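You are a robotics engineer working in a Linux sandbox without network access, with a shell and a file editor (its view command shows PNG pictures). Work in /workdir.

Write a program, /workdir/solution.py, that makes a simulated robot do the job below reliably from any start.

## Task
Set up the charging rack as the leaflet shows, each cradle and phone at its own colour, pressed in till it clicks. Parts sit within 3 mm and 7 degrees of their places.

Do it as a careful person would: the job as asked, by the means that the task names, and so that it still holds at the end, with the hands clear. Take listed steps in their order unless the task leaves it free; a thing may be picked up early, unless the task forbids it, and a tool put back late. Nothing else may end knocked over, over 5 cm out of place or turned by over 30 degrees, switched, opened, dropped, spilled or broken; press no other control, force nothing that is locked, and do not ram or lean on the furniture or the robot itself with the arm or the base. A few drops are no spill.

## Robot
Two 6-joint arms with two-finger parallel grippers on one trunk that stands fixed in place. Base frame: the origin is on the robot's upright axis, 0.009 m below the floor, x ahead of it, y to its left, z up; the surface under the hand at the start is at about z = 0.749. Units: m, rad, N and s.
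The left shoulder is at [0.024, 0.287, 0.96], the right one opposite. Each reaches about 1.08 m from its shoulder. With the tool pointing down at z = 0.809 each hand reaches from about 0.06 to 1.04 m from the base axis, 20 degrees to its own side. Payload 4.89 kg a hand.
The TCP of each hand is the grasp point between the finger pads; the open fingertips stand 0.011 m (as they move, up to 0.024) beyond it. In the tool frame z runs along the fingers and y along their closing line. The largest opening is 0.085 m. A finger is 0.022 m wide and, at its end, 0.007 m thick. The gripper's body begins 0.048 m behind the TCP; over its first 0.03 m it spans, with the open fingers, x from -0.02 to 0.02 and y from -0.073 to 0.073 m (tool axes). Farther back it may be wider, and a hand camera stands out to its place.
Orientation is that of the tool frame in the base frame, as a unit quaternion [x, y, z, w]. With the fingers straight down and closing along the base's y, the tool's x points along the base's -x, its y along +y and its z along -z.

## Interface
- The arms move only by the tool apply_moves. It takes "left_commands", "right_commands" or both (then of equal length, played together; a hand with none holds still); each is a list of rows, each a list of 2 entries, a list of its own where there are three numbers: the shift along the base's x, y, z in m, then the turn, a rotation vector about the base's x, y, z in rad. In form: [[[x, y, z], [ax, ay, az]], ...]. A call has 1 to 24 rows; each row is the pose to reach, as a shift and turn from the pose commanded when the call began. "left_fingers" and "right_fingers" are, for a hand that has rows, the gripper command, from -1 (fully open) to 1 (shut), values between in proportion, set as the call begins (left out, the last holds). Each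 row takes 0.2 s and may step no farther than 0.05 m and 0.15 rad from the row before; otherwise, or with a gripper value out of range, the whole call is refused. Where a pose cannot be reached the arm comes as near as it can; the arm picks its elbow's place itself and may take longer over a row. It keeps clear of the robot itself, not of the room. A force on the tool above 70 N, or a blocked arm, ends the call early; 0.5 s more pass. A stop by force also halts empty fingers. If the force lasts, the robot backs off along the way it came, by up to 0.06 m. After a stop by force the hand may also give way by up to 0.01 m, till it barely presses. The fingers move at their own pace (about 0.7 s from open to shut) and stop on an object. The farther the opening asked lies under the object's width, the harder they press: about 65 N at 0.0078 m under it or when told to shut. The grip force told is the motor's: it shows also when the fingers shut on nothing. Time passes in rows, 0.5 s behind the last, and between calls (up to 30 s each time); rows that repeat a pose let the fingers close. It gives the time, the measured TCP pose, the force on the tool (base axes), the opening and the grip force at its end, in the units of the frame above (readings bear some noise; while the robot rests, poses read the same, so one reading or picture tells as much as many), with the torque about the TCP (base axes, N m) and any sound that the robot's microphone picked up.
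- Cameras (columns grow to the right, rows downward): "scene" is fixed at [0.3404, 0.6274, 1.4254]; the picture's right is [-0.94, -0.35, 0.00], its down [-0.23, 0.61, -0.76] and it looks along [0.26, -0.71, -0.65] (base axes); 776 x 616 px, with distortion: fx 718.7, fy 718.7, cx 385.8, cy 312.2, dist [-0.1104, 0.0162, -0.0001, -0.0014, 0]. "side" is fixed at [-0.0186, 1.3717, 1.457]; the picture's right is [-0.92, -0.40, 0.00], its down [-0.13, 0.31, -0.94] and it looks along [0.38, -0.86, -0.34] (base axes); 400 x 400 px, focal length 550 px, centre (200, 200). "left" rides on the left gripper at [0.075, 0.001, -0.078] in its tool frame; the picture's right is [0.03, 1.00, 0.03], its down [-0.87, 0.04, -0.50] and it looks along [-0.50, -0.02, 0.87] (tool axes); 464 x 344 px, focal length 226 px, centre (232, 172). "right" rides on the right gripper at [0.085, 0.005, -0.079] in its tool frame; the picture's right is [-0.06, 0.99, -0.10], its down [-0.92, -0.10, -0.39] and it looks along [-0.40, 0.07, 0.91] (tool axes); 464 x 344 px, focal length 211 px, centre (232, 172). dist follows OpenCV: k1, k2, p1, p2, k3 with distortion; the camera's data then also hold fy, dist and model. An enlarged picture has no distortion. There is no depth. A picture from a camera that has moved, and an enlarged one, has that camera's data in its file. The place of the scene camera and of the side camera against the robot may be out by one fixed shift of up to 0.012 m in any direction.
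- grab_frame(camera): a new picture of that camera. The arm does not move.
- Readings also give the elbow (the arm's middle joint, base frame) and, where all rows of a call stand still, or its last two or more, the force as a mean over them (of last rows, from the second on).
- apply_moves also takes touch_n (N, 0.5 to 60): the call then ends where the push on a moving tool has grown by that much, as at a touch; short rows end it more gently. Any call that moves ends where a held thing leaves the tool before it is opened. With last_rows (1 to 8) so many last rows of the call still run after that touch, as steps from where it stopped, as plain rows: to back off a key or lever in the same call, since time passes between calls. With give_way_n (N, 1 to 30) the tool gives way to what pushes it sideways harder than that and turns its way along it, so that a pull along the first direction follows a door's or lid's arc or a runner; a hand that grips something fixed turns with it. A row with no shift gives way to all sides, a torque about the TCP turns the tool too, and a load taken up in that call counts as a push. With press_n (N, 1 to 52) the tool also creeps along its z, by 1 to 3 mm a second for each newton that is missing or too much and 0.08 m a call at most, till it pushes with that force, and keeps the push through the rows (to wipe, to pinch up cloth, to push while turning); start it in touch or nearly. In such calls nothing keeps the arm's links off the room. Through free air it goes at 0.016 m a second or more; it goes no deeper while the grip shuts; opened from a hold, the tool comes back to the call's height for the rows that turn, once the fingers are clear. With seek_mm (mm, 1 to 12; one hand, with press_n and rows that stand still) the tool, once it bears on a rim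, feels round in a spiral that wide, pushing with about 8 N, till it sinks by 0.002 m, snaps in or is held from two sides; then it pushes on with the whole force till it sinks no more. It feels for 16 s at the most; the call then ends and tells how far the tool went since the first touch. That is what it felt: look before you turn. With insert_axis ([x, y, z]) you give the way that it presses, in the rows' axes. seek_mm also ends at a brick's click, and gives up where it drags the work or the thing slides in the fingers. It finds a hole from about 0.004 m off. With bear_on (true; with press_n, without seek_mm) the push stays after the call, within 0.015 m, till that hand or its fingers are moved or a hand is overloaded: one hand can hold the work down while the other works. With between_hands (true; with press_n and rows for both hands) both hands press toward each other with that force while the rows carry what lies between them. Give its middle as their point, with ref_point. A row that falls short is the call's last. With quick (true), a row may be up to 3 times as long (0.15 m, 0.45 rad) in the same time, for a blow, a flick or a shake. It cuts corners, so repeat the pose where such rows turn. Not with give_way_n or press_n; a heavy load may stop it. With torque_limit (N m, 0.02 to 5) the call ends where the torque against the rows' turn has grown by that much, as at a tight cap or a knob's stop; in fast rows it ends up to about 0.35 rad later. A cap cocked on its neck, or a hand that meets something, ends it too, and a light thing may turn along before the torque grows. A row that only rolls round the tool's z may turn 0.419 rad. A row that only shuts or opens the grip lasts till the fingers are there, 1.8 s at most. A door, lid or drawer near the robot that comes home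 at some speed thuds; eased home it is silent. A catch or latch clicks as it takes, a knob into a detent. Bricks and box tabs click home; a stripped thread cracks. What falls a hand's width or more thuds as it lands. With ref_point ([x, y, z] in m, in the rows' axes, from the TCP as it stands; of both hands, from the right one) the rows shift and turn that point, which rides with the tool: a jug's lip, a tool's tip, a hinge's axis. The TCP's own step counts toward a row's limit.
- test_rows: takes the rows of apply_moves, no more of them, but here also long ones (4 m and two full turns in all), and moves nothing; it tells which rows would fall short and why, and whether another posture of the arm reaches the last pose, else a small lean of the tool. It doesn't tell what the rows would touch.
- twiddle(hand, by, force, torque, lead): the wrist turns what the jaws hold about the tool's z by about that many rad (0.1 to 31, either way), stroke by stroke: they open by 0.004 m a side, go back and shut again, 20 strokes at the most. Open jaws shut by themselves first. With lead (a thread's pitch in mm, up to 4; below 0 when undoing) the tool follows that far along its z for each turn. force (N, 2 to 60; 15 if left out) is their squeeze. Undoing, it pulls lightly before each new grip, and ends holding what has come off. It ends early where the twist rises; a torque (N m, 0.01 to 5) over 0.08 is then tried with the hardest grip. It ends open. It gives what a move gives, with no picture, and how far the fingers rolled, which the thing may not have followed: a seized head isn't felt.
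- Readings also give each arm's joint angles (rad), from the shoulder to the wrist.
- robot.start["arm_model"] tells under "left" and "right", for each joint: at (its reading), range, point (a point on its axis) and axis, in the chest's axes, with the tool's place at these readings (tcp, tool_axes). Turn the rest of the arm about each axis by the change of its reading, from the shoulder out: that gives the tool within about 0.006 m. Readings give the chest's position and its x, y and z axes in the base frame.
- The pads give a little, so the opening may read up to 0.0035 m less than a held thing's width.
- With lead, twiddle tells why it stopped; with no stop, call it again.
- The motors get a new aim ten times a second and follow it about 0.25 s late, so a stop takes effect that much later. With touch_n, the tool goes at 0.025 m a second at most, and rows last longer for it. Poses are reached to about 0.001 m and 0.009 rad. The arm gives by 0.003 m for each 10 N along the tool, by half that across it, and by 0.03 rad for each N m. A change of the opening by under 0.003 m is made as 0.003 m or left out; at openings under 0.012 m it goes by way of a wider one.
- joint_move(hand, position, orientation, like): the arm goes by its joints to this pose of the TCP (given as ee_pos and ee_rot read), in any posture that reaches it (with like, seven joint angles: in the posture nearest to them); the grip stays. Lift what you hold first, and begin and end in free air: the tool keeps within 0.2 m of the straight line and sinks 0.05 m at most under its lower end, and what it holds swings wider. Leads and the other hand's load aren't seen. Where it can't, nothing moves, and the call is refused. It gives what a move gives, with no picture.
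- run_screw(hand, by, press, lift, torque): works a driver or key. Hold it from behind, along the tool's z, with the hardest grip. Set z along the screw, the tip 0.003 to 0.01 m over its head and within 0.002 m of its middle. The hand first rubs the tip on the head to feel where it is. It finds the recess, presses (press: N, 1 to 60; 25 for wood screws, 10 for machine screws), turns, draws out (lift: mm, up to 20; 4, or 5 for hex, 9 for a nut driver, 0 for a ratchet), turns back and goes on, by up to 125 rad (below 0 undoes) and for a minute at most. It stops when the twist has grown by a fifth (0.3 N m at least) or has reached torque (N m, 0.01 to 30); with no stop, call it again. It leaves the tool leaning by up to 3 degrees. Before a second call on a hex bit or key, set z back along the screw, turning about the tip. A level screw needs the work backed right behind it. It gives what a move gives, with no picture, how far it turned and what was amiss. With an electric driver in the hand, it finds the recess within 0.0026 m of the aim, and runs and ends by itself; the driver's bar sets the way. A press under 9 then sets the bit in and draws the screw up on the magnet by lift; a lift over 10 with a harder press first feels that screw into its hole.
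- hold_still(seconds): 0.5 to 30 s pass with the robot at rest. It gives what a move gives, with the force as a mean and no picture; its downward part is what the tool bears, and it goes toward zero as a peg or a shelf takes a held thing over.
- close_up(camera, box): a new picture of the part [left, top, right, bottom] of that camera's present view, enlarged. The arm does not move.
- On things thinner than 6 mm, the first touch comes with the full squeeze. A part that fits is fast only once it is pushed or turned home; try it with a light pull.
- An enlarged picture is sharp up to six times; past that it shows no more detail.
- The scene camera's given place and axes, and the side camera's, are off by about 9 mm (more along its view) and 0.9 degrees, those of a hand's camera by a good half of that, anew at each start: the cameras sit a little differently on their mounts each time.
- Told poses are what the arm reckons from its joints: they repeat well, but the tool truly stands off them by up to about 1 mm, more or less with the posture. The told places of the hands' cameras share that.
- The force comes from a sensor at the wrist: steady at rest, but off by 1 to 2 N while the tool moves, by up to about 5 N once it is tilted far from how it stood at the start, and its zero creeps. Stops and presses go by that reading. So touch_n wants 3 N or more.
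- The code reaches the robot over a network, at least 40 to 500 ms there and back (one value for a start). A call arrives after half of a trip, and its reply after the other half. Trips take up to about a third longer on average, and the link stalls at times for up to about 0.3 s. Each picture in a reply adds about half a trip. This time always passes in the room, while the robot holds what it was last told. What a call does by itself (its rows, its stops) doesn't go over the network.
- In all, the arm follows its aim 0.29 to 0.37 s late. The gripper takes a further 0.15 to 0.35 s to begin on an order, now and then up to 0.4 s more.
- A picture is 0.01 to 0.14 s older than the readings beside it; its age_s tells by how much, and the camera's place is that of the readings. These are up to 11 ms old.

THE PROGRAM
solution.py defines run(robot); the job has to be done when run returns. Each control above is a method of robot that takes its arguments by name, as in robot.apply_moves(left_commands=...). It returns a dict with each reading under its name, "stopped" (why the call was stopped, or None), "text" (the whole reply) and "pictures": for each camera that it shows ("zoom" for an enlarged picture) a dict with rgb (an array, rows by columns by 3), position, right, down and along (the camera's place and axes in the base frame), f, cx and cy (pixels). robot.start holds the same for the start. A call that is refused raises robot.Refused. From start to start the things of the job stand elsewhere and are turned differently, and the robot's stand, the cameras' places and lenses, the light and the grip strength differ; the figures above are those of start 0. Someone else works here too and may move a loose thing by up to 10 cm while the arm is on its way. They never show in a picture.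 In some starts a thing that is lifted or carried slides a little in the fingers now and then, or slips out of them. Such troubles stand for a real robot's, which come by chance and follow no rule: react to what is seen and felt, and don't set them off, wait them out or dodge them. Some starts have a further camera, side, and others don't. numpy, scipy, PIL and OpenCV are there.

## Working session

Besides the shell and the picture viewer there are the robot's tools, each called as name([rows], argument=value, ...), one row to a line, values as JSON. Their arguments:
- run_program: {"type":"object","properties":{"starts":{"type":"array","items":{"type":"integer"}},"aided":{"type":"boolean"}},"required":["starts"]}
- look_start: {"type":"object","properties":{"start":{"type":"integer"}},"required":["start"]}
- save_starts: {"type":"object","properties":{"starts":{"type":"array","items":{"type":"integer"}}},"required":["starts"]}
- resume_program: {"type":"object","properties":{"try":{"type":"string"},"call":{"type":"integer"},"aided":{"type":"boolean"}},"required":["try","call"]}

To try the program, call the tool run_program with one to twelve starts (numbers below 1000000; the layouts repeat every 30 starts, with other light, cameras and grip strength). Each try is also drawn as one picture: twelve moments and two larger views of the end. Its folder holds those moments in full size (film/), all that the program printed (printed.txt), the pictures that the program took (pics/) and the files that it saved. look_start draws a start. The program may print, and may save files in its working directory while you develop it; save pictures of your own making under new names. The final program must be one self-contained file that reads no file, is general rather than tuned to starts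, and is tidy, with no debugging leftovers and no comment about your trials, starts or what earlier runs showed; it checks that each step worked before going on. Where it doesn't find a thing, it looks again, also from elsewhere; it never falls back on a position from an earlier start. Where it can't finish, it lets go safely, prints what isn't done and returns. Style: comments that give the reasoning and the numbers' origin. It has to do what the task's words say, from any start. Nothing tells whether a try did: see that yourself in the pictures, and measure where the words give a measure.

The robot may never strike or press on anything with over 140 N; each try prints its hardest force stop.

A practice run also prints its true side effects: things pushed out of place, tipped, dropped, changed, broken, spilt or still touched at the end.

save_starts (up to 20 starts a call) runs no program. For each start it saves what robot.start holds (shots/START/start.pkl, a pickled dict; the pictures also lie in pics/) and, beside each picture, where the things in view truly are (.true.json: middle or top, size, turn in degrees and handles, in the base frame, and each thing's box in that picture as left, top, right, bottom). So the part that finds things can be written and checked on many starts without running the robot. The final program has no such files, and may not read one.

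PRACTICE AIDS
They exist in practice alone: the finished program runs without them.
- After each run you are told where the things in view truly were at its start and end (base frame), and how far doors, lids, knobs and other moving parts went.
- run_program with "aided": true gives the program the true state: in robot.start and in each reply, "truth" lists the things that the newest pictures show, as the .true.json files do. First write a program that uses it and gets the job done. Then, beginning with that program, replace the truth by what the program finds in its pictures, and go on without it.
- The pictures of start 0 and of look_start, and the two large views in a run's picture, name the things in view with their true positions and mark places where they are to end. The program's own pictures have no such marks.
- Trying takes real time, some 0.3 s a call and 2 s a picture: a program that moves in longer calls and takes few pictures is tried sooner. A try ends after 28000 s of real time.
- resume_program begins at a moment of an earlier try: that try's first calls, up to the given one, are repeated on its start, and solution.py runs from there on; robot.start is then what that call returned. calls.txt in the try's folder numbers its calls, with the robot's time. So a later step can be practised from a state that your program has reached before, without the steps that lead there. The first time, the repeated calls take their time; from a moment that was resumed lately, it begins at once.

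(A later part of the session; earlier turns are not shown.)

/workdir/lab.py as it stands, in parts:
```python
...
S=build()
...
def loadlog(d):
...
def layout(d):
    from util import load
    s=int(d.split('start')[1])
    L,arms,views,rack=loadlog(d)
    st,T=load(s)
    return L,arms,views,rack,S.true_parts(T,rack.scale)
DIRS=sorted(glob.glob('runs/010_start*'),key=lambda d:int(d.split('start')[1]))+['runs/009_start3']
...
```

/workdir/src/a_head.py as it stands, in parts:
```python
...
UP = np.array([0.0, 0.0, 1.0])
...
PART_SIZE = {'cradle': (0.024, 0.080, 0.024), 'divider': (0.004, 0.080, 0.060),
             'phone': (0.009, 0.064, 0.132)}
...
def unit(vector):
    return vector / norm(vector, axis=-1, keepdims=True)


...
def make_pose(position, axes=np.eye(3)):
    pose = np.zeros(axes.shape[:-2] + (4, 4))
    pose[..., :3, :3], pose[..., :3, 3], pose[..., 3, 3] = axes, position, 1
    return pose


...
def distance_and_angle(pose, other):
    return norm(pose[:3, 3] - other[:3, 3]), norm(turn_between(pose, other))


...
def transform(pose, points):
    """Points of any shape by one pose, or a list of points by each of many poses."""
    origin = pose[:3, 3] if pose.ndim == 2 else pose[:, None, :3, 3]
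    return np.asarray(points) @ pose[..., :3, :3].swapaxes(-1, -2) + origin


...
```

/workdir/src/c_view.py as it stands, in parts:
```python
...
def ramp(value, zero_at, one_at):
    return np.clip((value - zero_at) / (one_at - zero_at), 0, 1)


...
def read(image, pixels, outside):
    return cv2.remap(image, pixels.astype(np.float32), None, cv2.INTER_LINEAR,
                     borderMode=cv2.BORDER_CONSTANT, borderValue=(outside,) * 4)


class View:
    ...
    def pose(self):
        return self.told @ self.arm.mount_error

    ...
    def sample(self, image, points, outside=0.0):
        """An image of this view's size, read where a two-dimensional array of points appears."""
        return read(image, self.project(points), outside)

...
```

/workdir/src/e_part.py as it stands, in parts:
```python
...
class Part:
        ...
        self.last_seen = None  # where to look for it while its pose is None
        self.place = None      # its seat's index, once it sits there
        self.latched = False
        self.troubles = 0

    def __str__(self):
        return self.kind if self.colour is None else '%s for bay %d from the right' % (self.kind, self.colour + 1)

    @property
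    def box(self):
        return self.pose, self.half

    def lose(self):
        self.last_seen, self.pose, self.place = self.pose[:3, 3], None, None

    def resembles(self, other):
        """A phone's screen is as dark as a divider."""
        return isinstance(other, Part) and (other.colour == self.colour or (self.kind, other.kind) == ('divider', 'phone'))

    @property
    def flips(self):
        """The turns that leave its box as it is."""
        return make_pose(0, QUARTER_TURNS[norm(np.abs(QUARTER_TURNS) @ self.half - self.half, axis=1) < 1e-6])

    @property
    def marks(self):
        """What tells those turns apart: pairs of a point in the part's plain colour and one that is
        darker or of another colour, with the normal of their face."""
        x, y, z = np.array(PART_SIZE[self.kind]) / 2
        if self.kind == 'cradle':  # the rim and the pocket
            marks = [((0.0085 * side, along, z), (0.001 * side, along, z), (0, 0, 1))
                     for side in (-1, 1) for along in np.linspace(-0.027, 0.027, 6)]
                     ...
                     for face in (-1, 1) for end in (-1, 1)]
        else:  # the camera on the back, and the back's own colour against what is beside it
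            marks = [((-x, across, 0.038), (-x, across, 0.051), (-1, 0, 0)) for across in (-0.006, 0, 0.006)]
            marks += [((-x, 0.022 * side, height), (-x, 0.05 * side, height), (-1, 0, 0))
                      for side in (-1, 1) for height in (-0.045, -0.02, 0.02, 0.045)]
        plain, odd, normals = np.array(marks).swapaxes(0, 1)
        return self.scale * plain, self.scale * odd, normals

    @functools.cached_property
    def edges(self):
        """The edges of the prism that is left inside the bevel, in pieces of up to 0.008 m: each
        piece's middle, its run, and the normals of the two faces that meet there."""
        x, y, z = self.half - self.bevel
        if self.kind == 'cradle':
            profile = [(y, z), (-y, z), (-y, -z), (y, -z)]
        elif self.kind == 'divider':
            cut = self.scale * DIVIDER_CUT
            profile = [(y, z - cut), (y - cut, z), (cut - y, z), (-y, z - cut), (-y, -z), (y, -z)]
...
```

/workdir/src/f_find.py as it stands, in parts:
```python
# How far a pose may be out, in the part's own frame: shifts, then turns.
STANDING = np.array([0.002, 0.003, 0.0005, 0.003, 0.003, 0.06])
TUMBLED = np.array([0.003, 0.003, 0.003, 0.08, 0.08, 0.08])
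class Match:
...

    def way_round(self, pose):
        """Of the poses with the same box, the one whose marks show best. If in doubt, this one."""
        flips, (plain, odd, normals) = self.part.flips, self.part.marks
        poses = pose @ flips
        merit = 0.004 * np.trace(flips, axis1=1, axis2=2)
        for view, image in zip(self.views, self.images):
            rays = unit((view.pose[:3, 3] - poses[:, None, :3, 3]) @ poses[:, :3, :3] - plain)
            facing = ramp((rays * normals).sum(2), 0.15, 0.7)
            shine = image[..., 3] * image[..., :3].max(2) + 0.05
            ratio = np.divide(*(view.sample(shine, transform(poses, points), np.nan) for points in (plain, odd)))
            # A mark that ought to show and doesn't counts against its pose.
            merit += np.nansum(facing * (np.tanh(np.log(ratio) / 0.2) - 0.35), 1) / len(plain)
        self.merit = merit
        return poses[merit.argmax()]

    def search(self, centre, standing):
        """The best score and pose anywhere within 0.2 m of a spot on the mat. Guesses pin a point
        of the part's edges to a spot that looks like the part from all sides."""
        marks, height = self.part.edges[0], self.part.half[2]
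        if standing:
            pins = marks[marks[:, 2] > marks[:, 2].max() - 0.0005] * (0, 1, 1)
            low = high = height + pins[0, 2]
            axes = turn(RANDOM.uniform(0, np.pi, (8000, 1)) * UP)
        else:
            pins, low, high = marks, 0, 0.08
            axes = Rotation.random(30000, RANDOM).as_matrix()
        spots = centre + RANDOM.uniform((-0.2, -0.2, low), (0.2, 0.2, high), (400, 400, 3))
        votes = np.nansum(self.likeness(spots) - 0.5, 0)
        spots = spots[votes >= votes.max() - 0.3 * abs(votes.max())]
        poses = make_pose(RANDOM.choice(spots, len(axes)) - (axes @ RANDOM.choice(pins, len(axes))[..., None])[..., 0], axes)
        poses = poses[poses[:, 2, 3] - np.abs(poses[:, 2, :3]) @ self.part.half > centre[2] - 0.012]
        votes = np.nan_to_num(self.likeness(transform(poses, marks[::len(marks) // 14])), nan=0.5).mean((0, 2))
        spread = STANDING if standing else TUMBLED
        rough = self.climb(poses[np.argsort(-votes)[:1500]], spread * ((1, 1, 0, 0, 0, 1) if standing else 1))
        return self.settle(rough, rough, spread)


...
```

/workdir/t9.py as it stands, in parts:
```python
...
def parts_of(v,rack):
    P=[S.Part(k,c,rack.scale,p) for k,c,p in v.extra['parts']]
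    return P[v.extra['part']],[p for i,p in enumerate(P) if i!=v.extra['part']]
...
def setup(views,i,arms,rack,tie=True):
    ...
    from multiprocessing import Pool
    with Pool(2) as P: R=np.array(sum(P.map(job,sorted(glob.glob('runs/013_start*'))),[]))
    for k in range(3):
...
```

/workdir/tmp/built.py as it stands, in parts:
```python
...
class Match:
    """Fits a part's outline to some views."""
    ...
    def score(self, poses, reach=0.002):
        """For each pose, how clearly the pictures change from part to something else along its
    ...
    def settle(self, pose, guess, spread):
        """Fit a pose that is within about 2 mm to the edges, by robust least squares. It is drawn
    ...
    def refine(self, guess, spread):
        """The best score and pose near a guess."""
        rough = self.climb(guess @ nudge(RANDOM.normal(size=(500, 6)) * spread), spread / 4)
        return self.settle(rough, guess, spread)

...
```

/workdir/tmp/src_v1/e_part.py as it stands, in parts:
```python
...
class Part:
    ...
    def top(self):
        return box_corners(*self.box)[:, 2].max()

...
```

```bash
            part.lose()
        self.park(arm.partner)
        self.park(arm)

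    def fit_next_part(self):
        """One part more, in the leaflet's order; tells whether there was one to try."""
        self.find_lost_parts()
        self.grasp = next(filter(None, map(self.choose, ROWS)), None)
        if self.grasp is None:
            return False
        debug(self.grasp.arm.robot.last['t'], self.grasp.part, self.grasp.arm.name, 'cost %.1f axis %d' % (self.grasp.cost, self.grasp.axis), self.grasp.hold[:3, 2], 'HANDOVER' * (self.grasp.goal is None))
        try:
            self.pick()
            if self.grasp.goal is None:
                self.carry(self.first_stop(self.grasp))
                self.regrasp()
            self.insert()
        except Trouble as trouble:
            debug('  TROUBLE', trouble)
            print('Trying again with the %s: %s' % (self.grasp.part, trouble))
            self.grasp.part.troubles += 1
            self.let_go()
            self.find_rack_again()
        return True

    def work(self):
        self.prepare()
        self.take_stock()
        for _ in range(3):
            while self.fit_next_part():
                pass
            self.survey(self.rack.pose[:3, 3])
            if not self.fit_next_part():
                return

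    def undone(self):
        return [str(part) for part in self.parts if part.place is None or part.kind != 'divider' and not part.latched]


MOST_TROUBLES = 5


def levelled(pose):
    """A pose that is within 2 degrees of lying square on a level top, made exactly so."""
    up = pose[:3, np.abs(pose[2, :3]).argmax()]
    tilt = np.cross(np.sign(up[2]) * up, UP)
    return make_pose(pose[:3, 3], turn(tilt) @ pose[:3, :3]) if norm(tilt) < 0.035 else pose


def run(robot):
    job = Job(robot)
    try:
        job.work()
    except Trouble as trouble:
        print('The job is not finished: %s' % trouble)
    for part in job.undone():
        print('Not done: the %s' % part)
    for arm in (job.left, job.right):
        with contextlib.suppress(Trouble):
            job.park(arm)
'''
open('src/h_job.py','w').write(new)
def sub(p,a,b):
    s=open(p).read(); assert a in s,(p,a); open(p,'w').write(s.replace(a,b,1))
sub('src/a_head.py','import functools','import contextlib\nimport functools')
s=open('src/b_arm.py').read()
sub('src/b_arm.py',s[s.index('    def rise'):s.index('    def grip')],'''    def back_off(self, shift):
        """Take the empty hand away. Leaving a thing that both fingers touched stops a move once."""
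        end = shifted(self.tool, shift)
        try:
            self.move(end, pace=0.4)
        except Trouble:
            self.move(end, pace=0.4)

''')
E
cat > dev_run.py <<'E'
import inspect as _inspect
def _hook(job, spy):
    pic = Arm.picture
    def picture(self, points):
        spy.tag = '/'.join(f.function for f in _inspect.stack(0)[1:3])
        g = job.grasp
        spy.extra = job.rack and dict(part=g and job.parts.index(g.part), parts=[(p.kind, p.colour, p.pose) for p in job.parts], places=[p.place for p in job.parts], rack=job.rack.pose, hold=g and g.hold, arm=g and g.arm.name, centre=np.mean(points, 0))
        return pic(self, points)
    Arm.picture = picture
def verdict(job, spy):
    spy.tag = 'scene'; spy.grab_frame(camera='scene')
    if spy.truth:
        bad = []
        for t in spy.truth:
            c, k = t['name'].split()
            seats = [job.rack.seat(k, i) for i in (range(6) if c == 'grey' else [NAMES.index(c)])]
            s = min(seats, key=lambda s: norm(s[:3, 3] - t['centre'])); d = norm(s[:3, 3] - t['centre'])
            y = np.degrees(wrap(np.radians(t['yaw']) - np.arctan2(s[1, 0], s[0, 0]))); y = y if k == 'phone' else (y + 90) % 180 - 90
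            if d > 0.003 or abs(y) > 5 or t['tilt'] > 4: bad.append((t['name'], round(d * 1000, 1), round(y), t['tilt']))
        print('VERDICT', len(spy.truth), bad)
def run(robot, make=None):
    spy = Spy(robot); job = (make or Job)(spy); job.spy = spy; t0 = time.time(); _hook(job, spy)
    try:
        try: job.work()
        except Trouble as e: print('FATAL', e); debug(traceback.format_exc())
        job.park(job.left); job.park(job.right)
        print('undone', job.undone(), 't', spy.last['t']); verdict(job, spy)
    except Exception:
        debug(traceback.format_exc()); print('EXC', traceback.format_exc()[-300:])
    debug('real', time.time() - t0)
    spy.save(err={a.name: a.mount_error for a in (job.left, job.right)}, rack=job.rack and (job.mat, job.rack.scale), colours={a.name: (a.white, a.hues) for a in (job.left, job.right)})
E
python3 - <<'E'
s=open('lab.py').read()
s=s.replace("        for a in arms.values():\n            mine=","        for a in arms.values():\n            if 'colours' in L: a.white,a.hues=L['colours'][a.name]; continue\n            mine=")
open('lab.py','w').write(s)
E
cat > t17.py <<'E'
# offline: take_stock on logged surveys, then plan the whole job
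from lab import *
import time
np.set_printoptions(precision=1,suppress=True,linewidth=250)
def mkjob(L,arms,rack):
    j=S.Job(FakeRobot(L['start'])); j.left,j.right=arms['left'],arms['right']; j.rack=rack; j.mat=rack.pose.copy(); return j
def job(d):
    L,arms,views,rack,truth=layout(d); j=mkjob(L,arms,rack); S._out.clear(); t0=time.time()
    it=iter(('cradle','divider','phone'))
    def lr(*a): k=next(it); return [v for v in views if v.tag==k]
    j.look_round=lr; j.take_stock(); out=[]
    for p,o in zip(j.parts,S._out):
        if p.pose is None: out.append('LOST '+o); continue
        t=min([t for t in truth if (t.kind,t.colour)==(p.kind,p.colour)],key=lambda t:S.distance_and_angle(t.pose,p.pose)[0])
        dd,a=S.distance_and_angle(t.pose,p.pose)
        if dd>0.002 or p.pose[2,2]<0.99 or (a>0.05 if p.kind=='phone' else min(a,np.pi-a)>0.05): out.append('BAD %.1f %.0f %s'%(dd*1000,np.degrees(a),o))
    sc=np.array([float(o.split('[')[0].split()[-1]) for o in S._out])
    mer=[np.sort(np.array(o.split('[')[1].strip(']').split(),float))[::-1] if '[' in o else np.zeros(4) for o in S._out]
    mg=np.array([m[0]-m[1 if i>10 else 2] for i,m in enumerate(mer)]); t1=time.time(); seq=[]
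    while True:
        g=next(filter(None,map(j.choose,S.ROWS)),None)
        if not g: break
        p=g.part; i=j.free_seat(p); p.place=i; p.pose=rack.seat(p.kind,i); seq.append('%s%d%s%.0f'%(g.arm.name[0],i,'H' if g.goal is None else 'e' if g.axis else ':',g.cost))
    return d[9:],'%.0f %.0f'%(t1-t0,time.time()-t1),[round(100*x.min()) for x in np.split(sc,[5,11])],[round(x.min()) for x in np.split(mg,[5,11])],len(seq),' '.join(seq),out
if __name__=='__main__':
    cv2.setNumThreads(1)
    from multiprocessing import Pool
    with Pool(2) as P:
        for r in P.imap(job,DIRS): print(*r,flush=True)
E
export OMP_NUM_THREADS=1; time python3 t17.py
```

```text
start0 26 22 [78, 37, 47] [452, 7, 1] 16 r0:-0 r1:1 r2:-0 r3:-0 r4:-0 l0:-0 l1:-0 l2:-0 l3:-0 l4:-0 l5:-0 r0:-0 r1:-0 r2:0 r3:0 r4:-0 []
start1 25 18 [78, 38, 47] [453, 1, 6] 16 r0:0 r1:1 r2:-0 r3:-0 r4:1 l0:-0 l1:-0 l2e2 l3:-0 l4H0 l5H0 r0:0 r1:1 r2:-0 r3:-0 r4:-0 ['BAD 2.0 0   stock cradle for bay 1 from the right 0.78 [  0.       0.     453.9058 455.5058 -16.3332 -21.0791 -17.1332 -21.8791]', 'BAD 2.5 180   stock cradle for bay 2 from the right 0.79 [  0.       0.     451.8906 453.4906  -1.0919 -56.2453  -1.8919 -57.0453]', 'BAD 1.2 180   stock divider 0.49 [37.1218 37.1218 34.7125 36.3125]', 'BAD 1.0 180   stock divider 0.47 [ -5.2849  -5.2849 -14.9512 -13.3512]']
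start2 26 21 [80, 45, 52] [453, 14, 4] 16 r0:-0 r1:-0 r2:-0 r3:-0 r4:0 l0:-0 l1:-0 l2:-0 l3:-0 l4:1 l5:-0 r0:-0 r1:-0 r2:1 r3:-0 r4:-0 []
start4 26 22 [83, 37, 41] [452, 5, 2] 16 r2:-0 r1:-0 r3:0 r4:-0 r0:-0 l0:-0 l1:-0 l2:-0 l3:-0 l4:-0 l5:-0 r3:-0 r4:-0 r2:-0 r1:-0 r0:-0 []
start5 25 15 [78, 38, 34] [454, 21, 0] 16 r0:-0 r1:-0 r3:1 r2:0 l4:1 l0:-0 l1:-0 l2:-0 l3:-0 l4:-0 l5H0 r0:0 l4:1 r2:3 r3:2 r1H1 ['BAD 0.9 180   stock divider 0.38 [-15.5368 -15.5368 -41.2861 -39.6861]', 'BAD 0.9 180   stock phone for bay 2 from the right 0.34 [-52.4576   0.       0.     -73.635 ]']
start6 26 20 [78, 36, 46] [453, 1, 5] 16 r0:-0 r1:-0 r2:1 r4:-0 r3:1 l0:-0 l1:-0 l2:-0 l3:-0 l4:1 l5H0 r0:0 r1:-0 r2:-0 r3:-0 r4:-0 ['BAD 0.5 180   stock divider 0.55 [-4.8029 -4.8029 -7.5701 -5.9701]']
start7 26 20 [79, 42, 48] [452, 4, 2] 16 r2:-0 r4:-0 r3:0 r1:0 r0:-0 l0:-0 l1:-0 l2:-0 l3:-0 l4H0 l5H0 r0:0 r1:0 r2:-0 r3:-0 r4:-0 ['BAD 2.0 180   stock cradle for bay 5 from the right 0.93 [  0.       0.     451.8336 453.4336 -31.6948 -10.2264 -32.4948 -11.0264]', 'BAD 0.8 180   stock divider 0.44 [-10.2679 -10.2679 -20.7036 -19.1036]', 'BAD 1.0 180   stock divider 0.42 [ -7.0884  -7.0884 -12.6211 -11.0211]']
start8 25 21 [81, 42, 49] [454, 16, 2] 16 r0:0 r1:0 r2:-0 r3:-0 r4:-0 l0:-0 l1:-0 l2:-0 l3:-0 l4:1 l5:-0 r0:-0 r1:0 r2:0 r3:0 r4:0 ['BAD 2.2 1   stock cradle for bay 2 from the right 0.84 [  0.       0.     453.4271 455.0271  -3.9121 -36.8718  -4.7121 -37.6718]']
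start12 26 22 [80, 37, 32] [452, 3, 0] 16 r1:-0 r0e2 r2:1 l4:1 l3e3 l0:1 l1:0 l2:-0 l3:0 l4:1 l5H0 r0:0 r2:1 r4:2 r1H0 r3e5 ['BAD 0.8 180   stock divider 0.37 [ -5.5402  -5.5402 -10.218   -8.618 ]', 'BAD 1.5 180   stock phone for bay 2 from the right 0.33 [-33.4119   0.       0.     -46.232 ]']
start14 26 17 [81, 41, 44] [453, 9, 0] 16 r0:0 r1:0 r2:1 l3:1 l4:1 l0:1 l1:-0 l2:-0 l3:-0 l4:1 l5:-0 r0:0 r1:1 l2:1 r4:3 r3H1 ['BAD 0.8 180   stock phone for bay 4 from the right 0.53 [-18.7928   0.       0.     -29.1442]']
start15 26 15 [75, 39, 31] [411, 2, 0] 16 l4:1 r0e2 l3:1 r1e3 r2:0 l0:-0 l1:-0 l2:-0 l3:1 l4:-0 l5H0 l3:1 l4:1 r1:0 r0e3 r2H0 ['BAD 1.3 180   stock divider 0.42 [-5.9894 -5.9894 -9.8105 -8.2105]', 'BAD 1.4 180   stock phone for bay 3 from the right 0.47 [-40.0367   0.       0.     -45.7971]']
start17 26 19 [82, 41, 34] [454, 8, 0] 16 r2:-0 r1:-0 r0e2 r3:1 r4:-0 l0:-0 l1:-0 l2:-0 l3:-0 l4:-0 l5:-0 r4:-0 r3:-0 r2:0 r1:1 r0H0 ['BAD 2.5 0   stock cradle for bay 2 from the right 0.87 [  0.       0.     453.9847 455.5847   0.8    -89.2458   0.     -90.0458]', 'BAD 2.1 180   stock cradle for bay 3 from the right 0.97 [  0.      0.    453.374 454.974 -71.051   0.8   -71.851   0.   ]', 'BAD 2.1 179   stock cradle for bay 4 from the right 0.87 [  0.       0.     453.3048 454.9048 -22.7251 -16.59   -23.5251 -17.39  ]', 'BAD 2.5 180   stock cradle for bay 5 from the right 0.95 [  0.       0.     452.3323 453.9323  -1.2324 -41.7719  -2.0324 -42.5719]', 'BAD 1.5 180   stock phone for bay 1 from the right 0.34 [-60.7382   0.       0.     -75.3184]']
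start3 24 16 [78, 36, 49] [454, 0, 2] 16 r0:-0 r1:-0 r2:-0 r3:-0 r4:-0 r0:1 r1:1 r2:1 r3:1 r4:1 l5H0 r0:-0 r2:-0 r1:1 r3:1 r4:1 ['BAD 0.6 180   stock divider 0.38 [  2.6881   2.6881 -22.3684 -20.7684]']
real	5m8.946s
user	9m39.190s
sys	0m3.090s
```

```bash
cd /workdir && cat > sub.py <<'E'
def sub(p,a,b):
    p='/workdir/src/'+p if not p.startswith(('dev','/')) else p
    s=open(p).read(); assert a in s,(p,a); open(p,'w').write(s.replace(a,b,1))
def cut(p,a,b,new):
    p='/workdir/src/'+p if not p.startswith(('dev','/')) else p
    s=open(p).read(); i=s.index(a); j=s.index(b,i+1); open(p,'w').write(s[:i]+new+s[j:])
E
cat > t18.py <<'E'
from t9 import *
F=S.make_pose(0,np.diag([1.,-1,-1]))
def diffs(m,p):
    return [np.subtract(*m.score(np.array([p,p@F]),r))*100 for r in (0.001,0.0015,0.002)]
def job(d):
    L,arms,views,rack,truth=layout(d); vs=[v for v in views if v.tag=='divider']; R=[]
    for t in truth:
        if t.kind=='divider':
            m=S.Match(t,vs,[o for o in truth if o is not t]); R.append(diffs(m,m.settle(t.pose,t.pose,S.STANDING)[1]))
    return R
def job2(d):
    L,arms,views,rack=loadlog(d); R=[]
    for i,v in enumerate(views):
        if v.tag=='watch' and parts_of(v,rack)[0].kind=='divider':
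            part,m,sp,sh=setup(views,i,arms,rack,False); R.append(diffs(m,m.refine(part.pose,sp)[1]))
    return R
def job3(d):
    L,arms,views,rack=loadlog(d); R=[]
    for i,v in enumerate(views):
        if v.tag=='again':
            part,others=parts_of(v,rack); m=S.Match(part,[v],others); r=[['cradle','divider','phone'].index(part.kind)]
            for off in ((0,0,0),(0,0.02,0),(0.005,0,0),(0.015,0.03,0)):
                g=part.pose@S.make_pose(np.array(off)*np.random.choice([-1,1]))
                sc,p=m.settle(g,g,S.TUMBLED/6); r+=[sc*100,(m.refine(g,S.STANDING*(2,5,1,1,1,1))[0]-sc)*100]
                if not any(off): r+=[S.distance_and_angle(p,g)[0]*1000]
            R.append(r)
    return R
if __name__=='__main__':
    cv2.setNumThreads(1)
    from multiprocessing import Pool
    with Pool(2) as P:
        q=[0,2,10,50,90,98,100]
        print(np.percentile(sum(P.map(job,DIRS),[]),q,axis=0).T)
        print(np.percentile(sum(P.map(job2,sorted(glob.glob('runs/013_start*'))),[]),q,axis=0).T)
        R=np.array(sum(P.map(job3,sorted(glob.glob('runs/013_start*'))),[]))
        for k in range(3): print(k); print(np.percentile(R[R[:,0]==k,1:],q,axis=0))
E
export OMP_NUM_THREADS=1; time python3 t18.py
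```

```text
[[1.6 1.9 2.7 4.3 6.9 7.9 8.4]
 [1.6 1.9 2.4 4.3 6.8 7.8 8.2]
 [1.3 1.3 1.7 3.6 6.  6.8 7.3]]
[[ 2.1  3.1  4.   9.9 14.  15.1 15.7]
 [ 1.3  1.9  2.9  9.  13.  15.3 15.5]
 [ 0.1  0.3  1.3  7.2 11.5 14.1 14.7]]
0
[[-11.1  -2.2   0.   -5.   20.6   0.    6.2   0.    0. ]
 [ 81.8  -1.8   0.1  46.1  29.7  18.   34.8   2.1  10.6]
 [ 84.1  -0.7   0.2  50.1  33.8  26.6  54.5   3.4  48. ]
 [ 97.9  -0.1   0.5  57.4  39.2  31.   64.6   7.   84.7]
 [ 99.2   0.2   0.8  60.1  42.5  37.5  69.6  14.3  93.9]
 [ 99.6   6.7   0.8  62.1  45.3  42.3  71.   17.2  96.4]
 [ 99.7  17.2   0.8  69.   45.9  64.8  75.5  18.8  97.1]]
1
[[ 16.2  -3.9   0.1  15.1  -1.8 -20.5  34.6  -3.5  -3.8]
 [ 41.1  -3.1   0.1  26.    2.5 -19.4  36.2  -3.3  -2.1]
 [ 49.8  -1.6   0.1  37.4   5.4 -15.2  46.9  -0.9   5.5]
 [ 62.4   0.2   0.3  48.7  13.9  -4.3  67.2   1.2  49.4]
 [ 70.3   2.6   0.7  57.5  22.4   8.9  82.5   7.3  65.1]
 [ 79.8   6.3   0.9  60.5  39.9  19.2  87.3   8.5  77.3]
 [ 80.9  42.1   0.9  61.5  43.7  21.3  91.    9.7  80.4]]
2
[[ 35.5 -20.7   0.   22.7  -3.9   4.5  11.8 -17.6   0. ]
 [ 37.1 -17.6   0.   25.1  -1.7   5.3  17.9 -15.3  26.9]
 [ 55.2  -5.7   0.1  34.2   7.    6.   32.6  -4.4  37.9]
 [ 73.7  -0.1   0.3  54.9  17.5  11.3  62.    0.   69.3]
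 [ 91.4   4.8   0.7  72.8  30.5  24.9  81.2   3.4  90.3]
 [ 93.4   8.    1.   77.   37.1  32.   83.1   5.7  94.3]
 [ 99.8   9.6   1.2  84.   47.3  43.9  83.3   9.7  95.9]]
real	1m24.629s
user	2m41.958s
sys	0m2.704s
```

```bash
cd /workdir && python3 - <<'E'
from sub import *
cut('e_part.py','    @property\n    def marks','    @functools.cached_property\n    def edges','''    @property
    def marks(self):
        """What tells those turns apart on a cradle or a phone: points in its plain colour, a darker
        point for each, the normal of their face, and by what factor they differ at least."""
        x, _, z = np.array(PART_SIZE[self.kind]) / 2
        if self.kind == 'cradle':  # the rim and the pocket
            pairs = [((0.0085 * side, y, z), (0.001 * side, y, z))
                     for side in (-1, 1) for y in np.linspace(-0.027, 0.027, 6)]
            return *self.scale * np.swapaxes(pairs, 0, 1), UP, 1.3
        # The back against the camera on it, and against what is beside it.
        pairs = [((-x, y, 0.038), (-x, y, 0.051)) for y in np.linspace(-0.006, 0.009, 6)]
        pairs += [((-x, 0.022 * side, height), (-x, 0.05 * side, height))
                  for side in (-1, 1) for height in (-0.045, -0.02, 0.02, 0.045)]
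        return *self.scale * np.swapaxes(pairs, 0, 1), np.array([-1, 0, 0]), 4.5

''')
cut('f_find.py','    def way_round','    def search','''    def way_round(self, pose):
        """Of the poses with the same box, the one that the pictures bear out. It takes clear signs
        to call another side its top."""
        flips = self.part.flips
        poses, merit = pose @ flips, 0.15 * flips[:, 2, 2] + 0.002 * flips[:, 0, 0]
        if self.part.kind == 'divider':  # its cut corners are worth 0.02 to 0.1 of score
            merit += 50 * self.score(poses, 0.001)
        else:
            plain, dark, normal, factor = self.part.marks
            for view, image in zip(self.views, self.images):
                facing = unit((view.pose[:3, 3] - poses[:, None, :3, 3]) @ poses[:, :3, :3] - plain) @ normal
                shine = image[..., 3] * image[..., :3].max(2) + 0.05
                ratio = np.divide(*(view.sample(shine, transform(poses, points), np.nan) for points in (plain, dark)))
                # A mark that ought to show and doesn't counts against its pose.
                merit += np.nansum(ramp(facing, 0.1, 0.6) * (ramp(ratio, 1, factor) - 0.35), 1) / len(plain)
        self.merit = merit
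        return poses[merit.argmax()]

''')
sub('f_find.py','STANDING = np.array([0.002, 0.003, 0.0005, 0.003, 0.003, 0.06])','STANDING = np.array([0.002, 0.003, 0.0001, 0.001, 0.001, 0.06])')
sub('f_find.py','spread * ((1, 1, 0, 0, 0, 1) if standing else 1))','spread)')
E
./mk.sh dev_run.py; sed -i 's/P.imap(job,DIRS)/P.imap(job,DIRS[1::2])/' t17.py; export OMP_NUM_THREADS=1; python3 t17.py
```

```text
start1 25 22 [80, 38, 46] [442, 174, 33] 16 r0:0 r1:1 r2:-0 r3:-0 r4:1 l0:-0 l1:-0 l2:-0 l3:-0 l4e2 l5:-0 r0:0 r1:1 r2:0 r3:-0 r4:-0 ['BAD 2.1 180   stock cradle for bay 2 from the right 0.82 [-14.8    -15.2    469.8    470.2     -2.8386  28.1797  -2.8386  28.1797]']
start4 24 22 [83, 37, 41] [441, 145, 29] 16 r2:-0 r1:-0 r3:0 r4:0 r0:-0 l0:-0 l1:-0 l2:-0 l3:-0 l4:-0 l5:-0 r3:-0 r4:-0 r2:-0 r1:-0 r0:-0 []
start6 25 22 [78, 36, 45] [443, 148, 44] 16 r0:-0 r1:-0 r2:1 r4:-0 r3:1 l0:-0 l1:-0 l2:-0 l3:-0 l4:-0 l5:-0 r0:0 r1:-0 r2:-0 r3:-0 r4:-0 []
start8 25 20 [80, 43, 50] [434, 149, 30] 16 r0:0 r1:0 r2:-0 r3:-0 r4:-0 l0:-0 l1:-0 l2:-0 l3:-0 l4:1 l5:-0 r0:-0 r1:0 r2:0 r3:0 r4:0 []
start14 25 17 [81, 41, 45] [450, 168, 30] 16 r0:0 r1:0 r2:1 l3:1 l4:1 l0:1 l1:-0 l2:-0 l3:-0 l4:1 l5:-0 r0:0 r1:1 l2:1 r3:3 r4:4 []
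start17 25 21 [82, 41, 34] [438, 222, 30] 16 r2:-0 r1:-0 r0e2 r3:1 r4:-0 l0:-0 l1:-0 l2:-0 l3:-0 l4:-0 l5:-0 r0:0 r1:0 r2:0 r3:0 r4:-0 []
```

run_program(starts=[30,31,33,34,35,38,40,42,44,45,47,49], aided=true)

```text
start 30: the program ran to its end; ended at 1526 s after 738 calls; force stops 0; side effects: none; picture: runs/014_start30/film.png
truly, at the start (base frame, m): grey divider middle [0.509, 0.178, 0.783], turned -174.0 degrees; grey divider middle [0.539, 0.186, 0.783], turned 168.0 degrees; grey divider middle [0.57, 0.191, 0.783], turned 163.0 degrees; grey divider middle [0.625, 0.181, 0.783], turned 127.0 degrees; grey divider middle [0.667, 0.159, 0.783], turned 168.0 degrees; grey divider middle [0.72, 0.144, 0.783], turned 169.0 degrees; red cradle middle [0.476, -0.017, 0.766], turned 79.0 degrees; red phone middle [0.516, -0.262, 0.817], turned 57.0 degrees; orange cradle middle [0.472, -0.093, 0.766], turned -117.0 degrees; orange phone middle [0.564, -0.267, 0.817], turned 168.0 degrees; yellow cradle middle [0.455, -0.142, 0.766], turned -125.0 degrees; yellow phone middle [0.461, -0.245, 0.817], turned -12.0 degrees; green cradle middle [0.501, 0.103, 0.766], turned -98.0 degrees; green phone middle [0.41, -0.234, 0.817], turned -58.0 degrees; pink cradle middle [0.499, 0.034, 0.766], turned 75.0 degrees; pink phone middle [0.626, -0.276, 0.817], turned -96.0 degrees
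truly, at the end (base frame, m): grey divider middle [0.652, 0.055, 0.794], turned -102.0 degrees; grey divider middle [0.642, 0.01, 0.794], turned 78.0 degrees; grey divider middle [0.614, -0.124, 0.794], turned 78.0 degrees; grey divider middle [0.605, -0.168, 0.794], turned 78.0 degrees; grey divider middle [0.633, -0.034, 0.794], turned 78.0 degrees; grey divider middle [0.624, -0.079, 0.794], turned -102.0 degrees; red cradle middle [0.647, 0.033, 0.777], turned 78.0 degrees; red phone middle [0.647, 0.033, 0.84], turned -102.0 degrees; orange cradle middle [0.637, -0.012, 0.777], turned -102.0 degrees; orange phone middle [0.637, -0.012, 0.84], turned -102.0 degrees; yellow cradle middle [0.628, -0.056, 0.777], turned -102.0 degrees; yellow phone middle [0.628, -0.056, 0.84], turned -102.0 degrees; green cradle middle [0.619, -0.101, 0.777], turned -102.0 degrees; green phone middle [0.619, -0.101, 0.84], turned -102.0 degrees; pink cradle middle [0.609, -0.146, 0.777], turned 78.0 degrees; pink phone middle [0.609, -0.146, 0.84], turned -102.0 degrees
Trying again with the divider: it has been moved
Trying again with the divider: it has been moved
Trying again with the divider: it has been moved
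Trying again with the divider: the fingers did not get round it
FATAL stopped in row 4 (right hand): the arm was blocked (forearm on something outside); the commanded pose is now the measured one
undone ['divider', 'divider', 'divider', 'divider', 'divider', 'divider'] t 1525.7
VERDICT 16 [('grey divider', np.float64(94.9), 0, 0), ('grey divider', np.float64(94.3), 0, 0), ('grey divider', np.float64(94.6), 0, 0), ('grey divider', np.float64(94.8), 0, 0), ('grey divider', np.float64(94.6), 0, 0), ('grey divider', np.float64(95.1), 0, 0), ('red cradle', np.float64(205.8), 0, 0), ('red phone', np.float64(205.8), 180, 0), ('orange cradle', np.float64(130.8), 0, 0), ('orange phone', np.float64(130.8), 180, 0), ('yellow cradle', np.float64(94.2), 0, 0), ('yellow phone', np.float64(94.2), 180, 0), ('green cradle', np.float64(131.4), 0, 0), ('green phone', np.float64(131.4), 180, 0), ('pink cradle', np.float64(205.7), 0, 0), ('pink phone', np.float64(205.7), 180, 0)]

start 31: the program ran to its end; ended at 1395 s after 710 calls; force stops 1, the hardest at 112 N; side effects: none; picture: runs/014_start31/film.png
truly, at the start (base frame, m): grey divider middle [0.536, 0.172, 0.767], turned 136.0 degrees; grey divider middle [0.594, 0.176, 0.767], turned 166.0 degrees; grey divider middle [0.637, 0.165, 0.767], turned 166.0 degrees; grey divider middle [0.692, 0.169, 0.767], turned 139.0 degrees; grey divider middle [0.722, 0.143, 0.767], turned 166.0 degrees; grey divider middle [0.738, 0.131, 0.767], turned 167.0 degrees; red cradle middle [0.48, -0.16, 0.75], turned -112.0 degrees; red phone middle [0.549, -0.269, 0.802], turned -58.0 degrees; orange cradle middle [0.49, -0.093, 0.75], turned 84.0 degrees; orange phone middle [0.651, -0.295, 0.802], turned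 -71.0 degrees; yellow cradle middle [0.532, 0.077, 0.75], turned -128.0 degrees; yellow phone middle [0.6, -0.282, 0.802], turned 166.0 degrees; green cradle middle [0.552, 0.015, 0.75], turned -109.0 degrees; green phone middle [0.504, -0.254, 0.802], turned 101.0 degrees; pink cradle middle [0.53, -0.028, 0.75], turned 80.0 degrees; pink phone middle [0.446, -0.243, 0.802], turned 166.0 degrees
truly, at the end (base frame, m): grey divider middle [0.645, -0.184, 0.779], turned 76.0 degrees; grey divider middle [0.667, -0.095, 0.779], turned 76.0 degrees; grey divider middle [0.679, -0.05, 0.779], turned 76.0 degrees; grey divider middle [0.656, -0.14, 0.779], turned 76.0 degrees; grey divider middle [0.69, -0.006, 0.779], turned -104.0 degrees; grey divider middle [0.558, 0.081, 0.767], turned 76.0 degrees; red cradle middle [0.696, 0.017, 0.761], turned -104.0 degrees; red phone middle [0.696, 0.017, 0.825], turned -105.0 degrees; orange cradle middle [0.685, -0.028, 0.761], turned 76.0 degrees; orange phone middle [0.685, -0.028, 0.825], turned -104.0 degrees; yellow cradle middle [0.673, -0.072, 0.761], turned -105.0 degrees; yellow phone middle [0.673, -0.072, 0.825], turned -104.0 degrees; green cradle middle [0.662, -0.117, 0.761], turned -104.0 degrees; green phone middle [0.662, -0.117, 0.825], turned -104.0 degrees; pink cradle middle [0.65, -0.162, 0.761], turned 76.0 degrees; pink phone middle [0.65, -0.162, 0.825], turned -104.0 degrees
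Trying again with the divider: the fingers did not get round it
Trying again with the divider: stopped in row 21 (left hand): the force on the tool passed its limit at 112 N (the readings are from after the stop); the commanded pose is now the measured one
Trying again with the divider: it does not go into its seat
Trying again with the divider: the fingers did not get round it
FATAL stopped in row 4 (right hand): the arm was blocked (forearm on something outside); the commanded pose is now the measured one
undone ['divider', 'divider', 'divider', 'divider', 'divider', 'divider'] t 1395.3
VERDICT 16 [('grey divider', np.float64(95.5), 0, 0), ('grey divider', np.float64(94.8), 0, 0), ('grey divider', np.float64(95.3), 0, 0), ('grey divider', np.float64(95.3), 0, 0), ('grey divider', np.float64(95.1), 0, 0), ('grey divider', np.float64(55.7), 0, 0), ('red cradle', np.float64(207.8), 0, 0), ('red phone', np.float64(207.8), 179, 0), ('orange cradle', np.float64(132.9), 0, 0), ('orange phone', np.float64(132.9), -180, 0), ('yellow cradle', np.float64(95.0), -1, 0), ('yellow phone', np.float64(95.0), -180, 0), ('green cradle', np.float64(132.5), 0, 0), ('green phone', np.float64(132.5), -180, 0), ('pink cradle', np.float64(207.6), 0, 0), ('pink phone', np.float64(207.6), -180, 0)]

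start 33: the program ran to its end; ended at 4649 s after 1906 calls; force stops 2, the hardest at 107 N; side effects: none; picture: runs/014_start33/film.png
truly, at the start (base frame, m): grey divider middle [0.631, 0.015, 0.784], turned 120.0 degrees; grey divider middle [0.693, 0.017, 0.784], turned 134.0 degrees; grey divider middle [0.722, -0.01, 0.784], turned 155.0 degrees; grey divider middle [0.776, -0.009, 0.784], turned -51.0 degrees; grey divider middle [0.824, -0.007, 0.784], turned -50.0 degrees; grey divider middle [0.863, -0.027, 0.784], turned 168.0 degrees; red cradle middle [0.616, -0.259, 0.767], turned -126.0 degrees; red phone middle [0.714, -0.45, 0.819], turned 83.0 degrees; orange cradle middle [0.605, -0.314, 0.767], turned 36.0 degrees; orange phone middle [0.766, -0.461, 0.819], turned 167.0 degrees; yellow cradle middle [0.644, -0.068, 0.767], turned -65.0 degrees; yellow phone middle [0.61, -0.428, 0.819], turned 129.0 degrees; green cradle middle [0.674, -0.205, 0.767], turned 107.0 degrees; green phone middle [0.662, -0.439, 0.819], turned -12.0 degrees; pink cradle middle [0.622, -0.145, 0.767], turned 66.0 degrees; pink phone middle [0.538, -0.411, 0.819], turned 161.0 degrees
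truly, at the end (base frame, m): grey divider middle [0.756, -0.35, 0.796], turned 78.0 degrees; grey divider middle [0.775, -0.259, 0.796], turned 78.0 degrees; grey divider middle [0.795, -0.168, 0.796], turned 78.0 degrees; grey divider middle [0.765, -0.304, 0.796], turned -102.0 degrees; grey divider middle [0.785, -0.213, 0.796], turned -102.0 degrees; grey divider middle [0.714, -0.096, 0.793], turned -101.0 degrees; red cradle middle [0.8, -0.146, 0.778], turned -102.0 degrees; red phone middle [0.8, -0.146, 0.842], turned -102.0 degrees; orange cradle middle [0.79, -0.191, 0.778], turned 78.0 degrees; orange phone middle [0.79, -0.191, 0.842], turned -102.0 degrees; yellow cradle middle [0.78, -0.236, 0.778], turned -102.0 degrees; yellow phone middle [0.78, -0.236, 0.842], turned -102.0 degrees; green cradle middle [0.771, -0.282, 0.778], turned 78.0 degrees; green phone middle [0.771, -0.282, 0.842], turned -102.0 degrees; pink cradle middle [0.761, -0.327, 0.778], turned 78.0 degrees; pink phone middle [0.761, -0.327, 0.842], turned -102.0 degrees
again with the divider: it has been moved
Trying again with the divider: stopped in row 11 (right hand): the force on the tool passed its limit at 107 N (the readings are from after the stop); the commanded pose is now the measured one
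Trying again with the divider: the fingers did not get round it
Trying again with the divider: it has been moved
Trying again with the divider: stopped in row 21 (right hand): the force on the tool passed its limit at 98 N (the readings are from after the stop); the commanded pose is now the measured one
Trying again with the divider: the fingers did not get round it
Trying again with the divider: it has been moved
Trying again with the divider: the fingers did not get round it
Trying again with the divider: the fingers did not get round it
Trying again with the divider: it has been moved
Trying again with the divider: the fingers did not get round it
Trying again with the divider: the fingers did not get round it
Trying again with the divider: the fingers did not get round it
Trying again with the divider: it has been moved
Trying again with the divider: the fingers did not get round it
Trying again with the divider: the fingers did not get round it
Trying again with the divider: the fingers did not get round it
Trying again with the divider: the fingers did not get round it
Trying again with the divider: it has been moved
Trying again with the divider: it has been moved
Trying again with the divider: the fingers did not get round it
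Trying again with the divider: it has been moved
Trying again with the divider: the fingers did not get round it
Trying again with the divider: the fingers did not get round it
Trying again with the divider: it has been moved
undone ['divider', 'divider', 'divider', 'divider', 'divider', 'divider'] t 4648.7
VERDICT 16 [('grey divider', np.float64(96.4), 0, 0), ('grey divider', np.float64(95.8), 0, 0), ('grey divider', np.float64(96.1), 0, 0), ('grey divider', np.float64(95.5), 0, 0), ('grey divider', np.float64(95.8), 0, 0), ('grey divider', np.float64(6.6), 1, 16), ('red cradle', np.float64(207.9), 0, 0), ('red phone', np.float64(207.9), -180, 0), ('orange cradle', np.float64(132.8), 0, 0), ('orange phone', np.float64(132.8), -180, 0), ('yellow cradle', np.float64(95.8), 0, 0), ('yellow phone', np.float64(95.8), -180, 0), ('green cradle', np.float64(135.0), 0, 0), ('green phone', np.float64(135.0), -180, 0), ('pink cradle', np.float64(210.2), 0, 0), ('pink phone', np.float64(210.2), -180, 0)]

start 34: the program ran to its end; ended at 1430 s after 690 calls; force stops 3, the hardest at 107 N; side effects: none; picture: runs/014_start34/film.png
truly, at the start (base frame, m): grey divider middle [0.424, 0.219, 0.784], turned 141.0 degrees; grey divider middle [0.473, 0.233, 0.784], turned 141.0 degrees; grey divider middle [0.51, 0.211, 0.784], turned -178.0 degrees; grey divider middle [0.538, 0.224, 0.784], turned 177.0 degrees; grey divider middle [0.603, 0.232, 0.784], turned -44.0 degrees; grey divider middle [0.654, 0.215, 0.784], turned 177.0 degrees; red cradle middle [0.44, 0.001, 0.767], turned -91.0 degrees; red phone middle [0.441, -0.231, 0.818], turned 2.0 degrees; orange cradle middle [0.43, 0.05, 0.767], turned 80.0 degrees; orange phone middle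 [0.661, -0.22, 0.818], turned -47.0 degrees; yellow cradle middle [0.445, 0.117, 0.767], turned 85.0 degrees; yellow phone middle [0.599, -0.226, 0.818], turned 132.0 degrees; green cradle middle [0.44, -0.135, 0.767], turned -15.0 degrees; green phone middle [0.541, -0.223, 0.818], turned 111.0 degrees; pink cradle middle [0.469, -0.042, 0.767], turned 100.0 degrees; pink phone middle [0.494, -0.229, 0.818], turned -178.0 degrees
truly, at the end (base frame, m): grey divider middle [0.613, -0.028, 0.795], turned 92.0 degrees; grey divider middle [0.614, -0.074, 0.795], turned 92.0 degrees; grey divider middle [0.608, 0.109, 0.795], turned -88.0 degrees; grey divider middle [0.61, 0.059, 0.795], turned -88.0 degrees; grey divider middle [0.616, -0.12, 0.795], turned -88.0 degrees; grey divider middle [0.611, 0.018, 0.795], turned -88.0 degrees; red cradle middle [0.608, 0.087, 0.778], turned -88.0 degrees; red phone middle [0.608, 0.087, 0.841], turned -88.0 degrees; orange cradle middle [0.58, 0.053, 0.837], turned 78.0 degrees; orange phone middle [0.579, 0.075, 0.896], turned -102.0 degrees; yellow cradle middle [0.611, -0.005, 0.778], turned 92.0 degrees; yellow phone middle [0.611, -0.005, 0.841], turned -88.0 degrees; green cradle middle [0.613, -0.051, 0.778], turned 92.0 degrees; green phone middle [0.613, -0.051, 0.841], turned -88.0 degrees; pink cradle middle [0.615, -0.097, 0.778], turned 92.0 degrees; pink phone middle [0.615, -0.097, 0.841], turned -88.0 degrees
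Trying again with the divider: it has been moved
Trying again with the divider: stopped in row 13 (left hand): the force on the tool passed its limit at 87 N (the readings are from after the stop); the commanded pose is now the measured one
Trying again with the divider: stopped in row 20 (left hand): the force on the tool passed its limit at 107 N (the readings are from after the stop); the commanded pose is now the measured one
Trying again with the divider: stopped in row 1 (left hand): the force on the tool passed its limit at 83 N (the readings are from after the stop); the commanded pose is now the measured one
FATAL stopped in row 9 (left hand): the held thing left the tool; the commanded pose is now the measured one
undone ['divider', 'divider', 'divider', 'divider', 'divider', 'divider'] t 1429.9
VERDICT 16 [('grey divider', np.float64(95.4), 0, 0), ('grey divider', np.float64(94.9), 0, 0), ('grey divider', np.float64(95.0), 0, 0), ('grey divider', np.float64(95.4), 0, 11), ('grey divider', np.float64(95.4), 0, 0), ('grey divider', np.float64(95.0), 0, 0), ('red cradle', np.float64(206.8), 0, 0), ('red phone', np.float64(206.8), -180, 0), ('orange cradle', np.float64(136.7), -14, 21), ('orange phone', np.float64(152.7), 166, 21), ('yellow cradle', np.float64(94.2), 0, 0), ('yellow phone', np.float64(94.2), -180, 0), ('green cradle', np.float64(131.7), 0, 0), ('green phone', np.float64(131.7), -180, 0), ('pink cradle', np.float64(206.7), 0, 0), ('pink phone', np.float64(206.7), -180, 0)]

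start 35: the program ran to its end; ended at 3814 s after 1721 calls; force stops 2, the hardest at 95 N; side effects: none; picture: runs/014_start35/film.png
truly, at the start (base frame, m): grey divider middle [0.675, 0.285, 0.774], turned -36.0 degrees; grey divider middle [0.717, 0.288, 0.774], turned -176.0 degrees; grey divider middle [0.76, 0.291, 0.774], turned -134.0 degrees; grey divider middle [0.803, 0.295, 0.774], turned 41.0 degrees; grey divider middle [0.846, 0.298, 0.774], turned -176.0 degrees; grey divider middle [0.889, 0.301, 0.774], turned -37.0 degrees; red cradle middle [0.713, -0.059, 0.758], turned -83.0 degrees; red phone middle [0.698, -0.155, 0.808], turned -173.0 degrees; orange cradle middle [0.694, 0.186, 0.758], turned 75.0 degrees; orange phone middle [0.866, -0.131, 0.808], turned -126.0 degrees; yellow cradle middle [0.72, 0.139, 0.758], turned 90.0 degrees; yellow phone middle [0.823, -0.136, 0.808], turned 58.0 degrees; green cradle middle [0.734, 0.068, 0.758], turned 77.0 degrees; green phone middle [0.917, -0.127, 0.808], turned -176.0 degrees; pink cradle middle [0.716, 0.007, 0.758], turned -84.0 degrees; pink phone middle [0.763, -0.145, 0.808], turned 74.0 degrees
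truly, at the end (base frame, m): grey divider middle [0.866, 0.106, 0.786], turned -85.0 degrees; grey divider middle [0.863, 0.151, 0.786], turned -85.0 degrees; grey divider middle [0.877, -0.028, 0.786], turned -85.0 degrees; grey divider middle [0.873, 0.017, 0.786], turned 95.0 degrees; grey divider middle [0.766, 0.214, 0.748], turned 14.0 degrees; grey divider middle [0.87, 0.061, 0.786], turned -85.0 degrees; red cradle middle [0.861, 0.173, 0.769], turned 95.0 degrees; red phone middle [0.861, 0.173, 0.83], turned -85.0 degrees; orange cradle middle [0.864, 0.129, 0.769], turned 95.0 degrees; orange phone middle [0.864, 0.129, 0.831], turned -85.0 degrees; yellow cradle middle [0.868, 0.084, 0.769], turned 95.0 degrees; yellow phone middle [0.868, 0.084, 0.831], turned -86.0 degrees; green cradle middle [0.872, 0.039, 0.769], turned 95.0 degrees; green phone middle [0.872, 0.039, 0.831], turned -85.0 degrees; pink cradle middle [0.875, -0.005, 0.77], turned -86.0 degrees; pink phone middle [0.875, -0.005, 0.832], turned -86.0 degrees
ool; the commanded pose is now the measured one
Trying again with the divider: the fingers did not get round it
Trying again with the divider: stopped in row 1 (left hand): the force on the tool passed its limit at 70 N (the readings are from after the stop); the commanded pose is now the measured one
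Trying again with the divider: it does not go into its seat
Trying again with the divider: stopped in row 22 (left hand): the force on the tool passed its limit at 95 N (the readings are from after the stop); the commanded pose is now the measured one
Trying again with the divider: it has been moved
Trying again with the divider: it has been moved
Trying again with the divider: the fingers did not get round it
Trying again with the divider: the fingers did not get round it
Trying again with the divider: it has been moved
Trying again with the divider: it has been moved
Trying again with the divider: the fingers did not get round it
Trying again with the divider: it has been moved
Trying again with the divider: the fingers did not get round it
Trying again with the divider: the fingers did not get round it
Trying again with the divider: the fingers did not get round it
Trying again with the divider: the fingers did not get round it
Trying again with the divider: the fingers did not get round it
Trying again with the divider: it has been moved
Trying again with the divider: the fingers did not get round it
Trying again with the divider: the fingers did not get round it
Trying again with the divider: the fingers did not get round it
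Trying again with the divider: the fingers did not get round it
Trying again with the divider: it has been moved
Trying again with the divider: it has been moved
undone ['divider', 'divider', 'divider', 'divider', 'divider', 'divider'] t 3814.0
VERDICT 16 [('grey divider', np.float64(91.6), 0, 0), ('grey divider', np.float64(92.4), 0, 0), ('grey divider', np.float64(91.4), 0, 0), ('grey divider', np.float64(91.2), 0, 0), ('grey divider', np.float64(46.1), -81, 90), ('grey divider', np.float64(91.8), 0, 0), ('red cradle', np.float64(202.3), 0, 0), ('red phone', np.float64(202.3), -180, 0), ('orange cradle', np.float64(129.1), 0, 0), ('orange phone', np.float64(129.1), -180, 0), ('yellow cradle', np.float64(91.8), 0, 0), ('yellow phone', np.float64(91.8), 179, 0), ('green cradle', np.float64(128.0), 0, 0), ('green phone', np.float64(128.0), -180, 0), ('pink cradle', np.float64(200.1), -1, 0), ('pink phone', np.float64(200.1), 179, 0)]

start 38: the program ran to its end; ended at 4066 s after 1704 calls; force stops 0; side effects: none; picture: runs/014_start38/film.png
truly, at the start (base frame, m): grey divider middle [0.595, 0.218, 0.77], turned -133.0 degrees; grey divider middle [0.638, 0.224, 0.77], turned -172.0 degrees; grey divider middle [0.68, 0.23, 0.77], turned -172.0 degrees; grey divider middle [0.721, 0.245, 0.77], turned -132.0 degrees; grey divider middle [0.765, 0.241, 0.77], turned -129.0 degrees; grey divider middle [0.808, 0.247, 0.77], turned -116.0 degrees; red cradle middle [0.647, 0.018, 0.754], turned -97.0 degrees; red phone middle [0.809, -0.186, 0.804], turned 144.0 degrees; orange cradle middle [0.674, -0.115, 0.754], turned -68.0 degrees; orange phone middle [0.642, -0.213, 0.804], turned 140.0 degrees; yellow cradle middle [0.658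, -0.044, 0.754], turned -82.0 degrees; yellow phone middle [0.758, -0.193, 0.804], turned 109.0 degrees; green cradle middle [0.628, 0.067, 0.754], turned 105.0 degrees; green phone middle [0.707, -0.199, 0.804], turned 144.0 degrees; pink cradle middle [0.631, 0.145, 0.754], turned -66.0 degrees; pink phone middle [0.86, -0.179, 0.804], turned 8.0 degrees
truly, at the end (base frame, m): grey divider middle [0.808, -0.037, 0.782], turned -83.0 degrees; grey divider middle [0.802, 0.007, 0.782], turned -82.0 degrees; grey divider middle [0.796, 0.051, 0.782], turned -83.0 degrees; grey divider middle [0.784, 0.14, 0.782], turned -82.0 degrees; grey divider middle [0.79, 0.095, 0.782], turned -82.0 degrees; grey divider middle [0.814, -0.082, 0.782], turned -83.0 degrees; red cradle middle [0.787, 0.118, 0.765], turned -82.0 degrees; red phone middle [0.787, 0.118, 0.827], turned -82.0 degrees; orange cradle middle [0.793, 0.074, 0.765], turned -82.0 degrees; orange phone middle [0.793, 0.074, 0.827], turned -82.0 degrees; yellow cradle middle [0.799, 0.029, 0.765], turned -82.0 degrees; yellow phone middle [0.799, 0.029, 0.827], turned -82.0 degrees; green cradle middle [0.805, -0.015, 0.765], turned 98.0 degrees; green phone middle [0.805, -0.015, 0.827], turned -83.0 degrees; pink cradle middle [0.811, -0.06, 0.765], turned -82.0 degrees; pink phone middle [0.811, -0.06, 0.827], turned -82.0 degrees
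Trying again with the cradle for bay 5 from the right: it has been moved
Trying again with the divider: the fingers did not get round it
Trying again with the divider: it has been moved
Trying again with the divider: it has been moved
Trying again with the divider: it has been moved
Trying again with the divider: the fingers did not get round it
Trying again with the divider: the fingers did not get round it
Trying again with the divider: the fingers did not get round it
Trying again with the divider: the fingers did not get round it
Trying again with the divider: it has been moved
Trying again with the divider: it has been moved
Trying again with the divider: the fingers did not get round it
Trying again with the divider: the fingers did not get round it
Trying again with the divider: it has been moved
Trying again with the divider: the fingers did not get round it
Trying again with the divider: it has been moved
Trying again with the divider: the fingers did not get round it
Trying again with the divider: the fingers did not get round it
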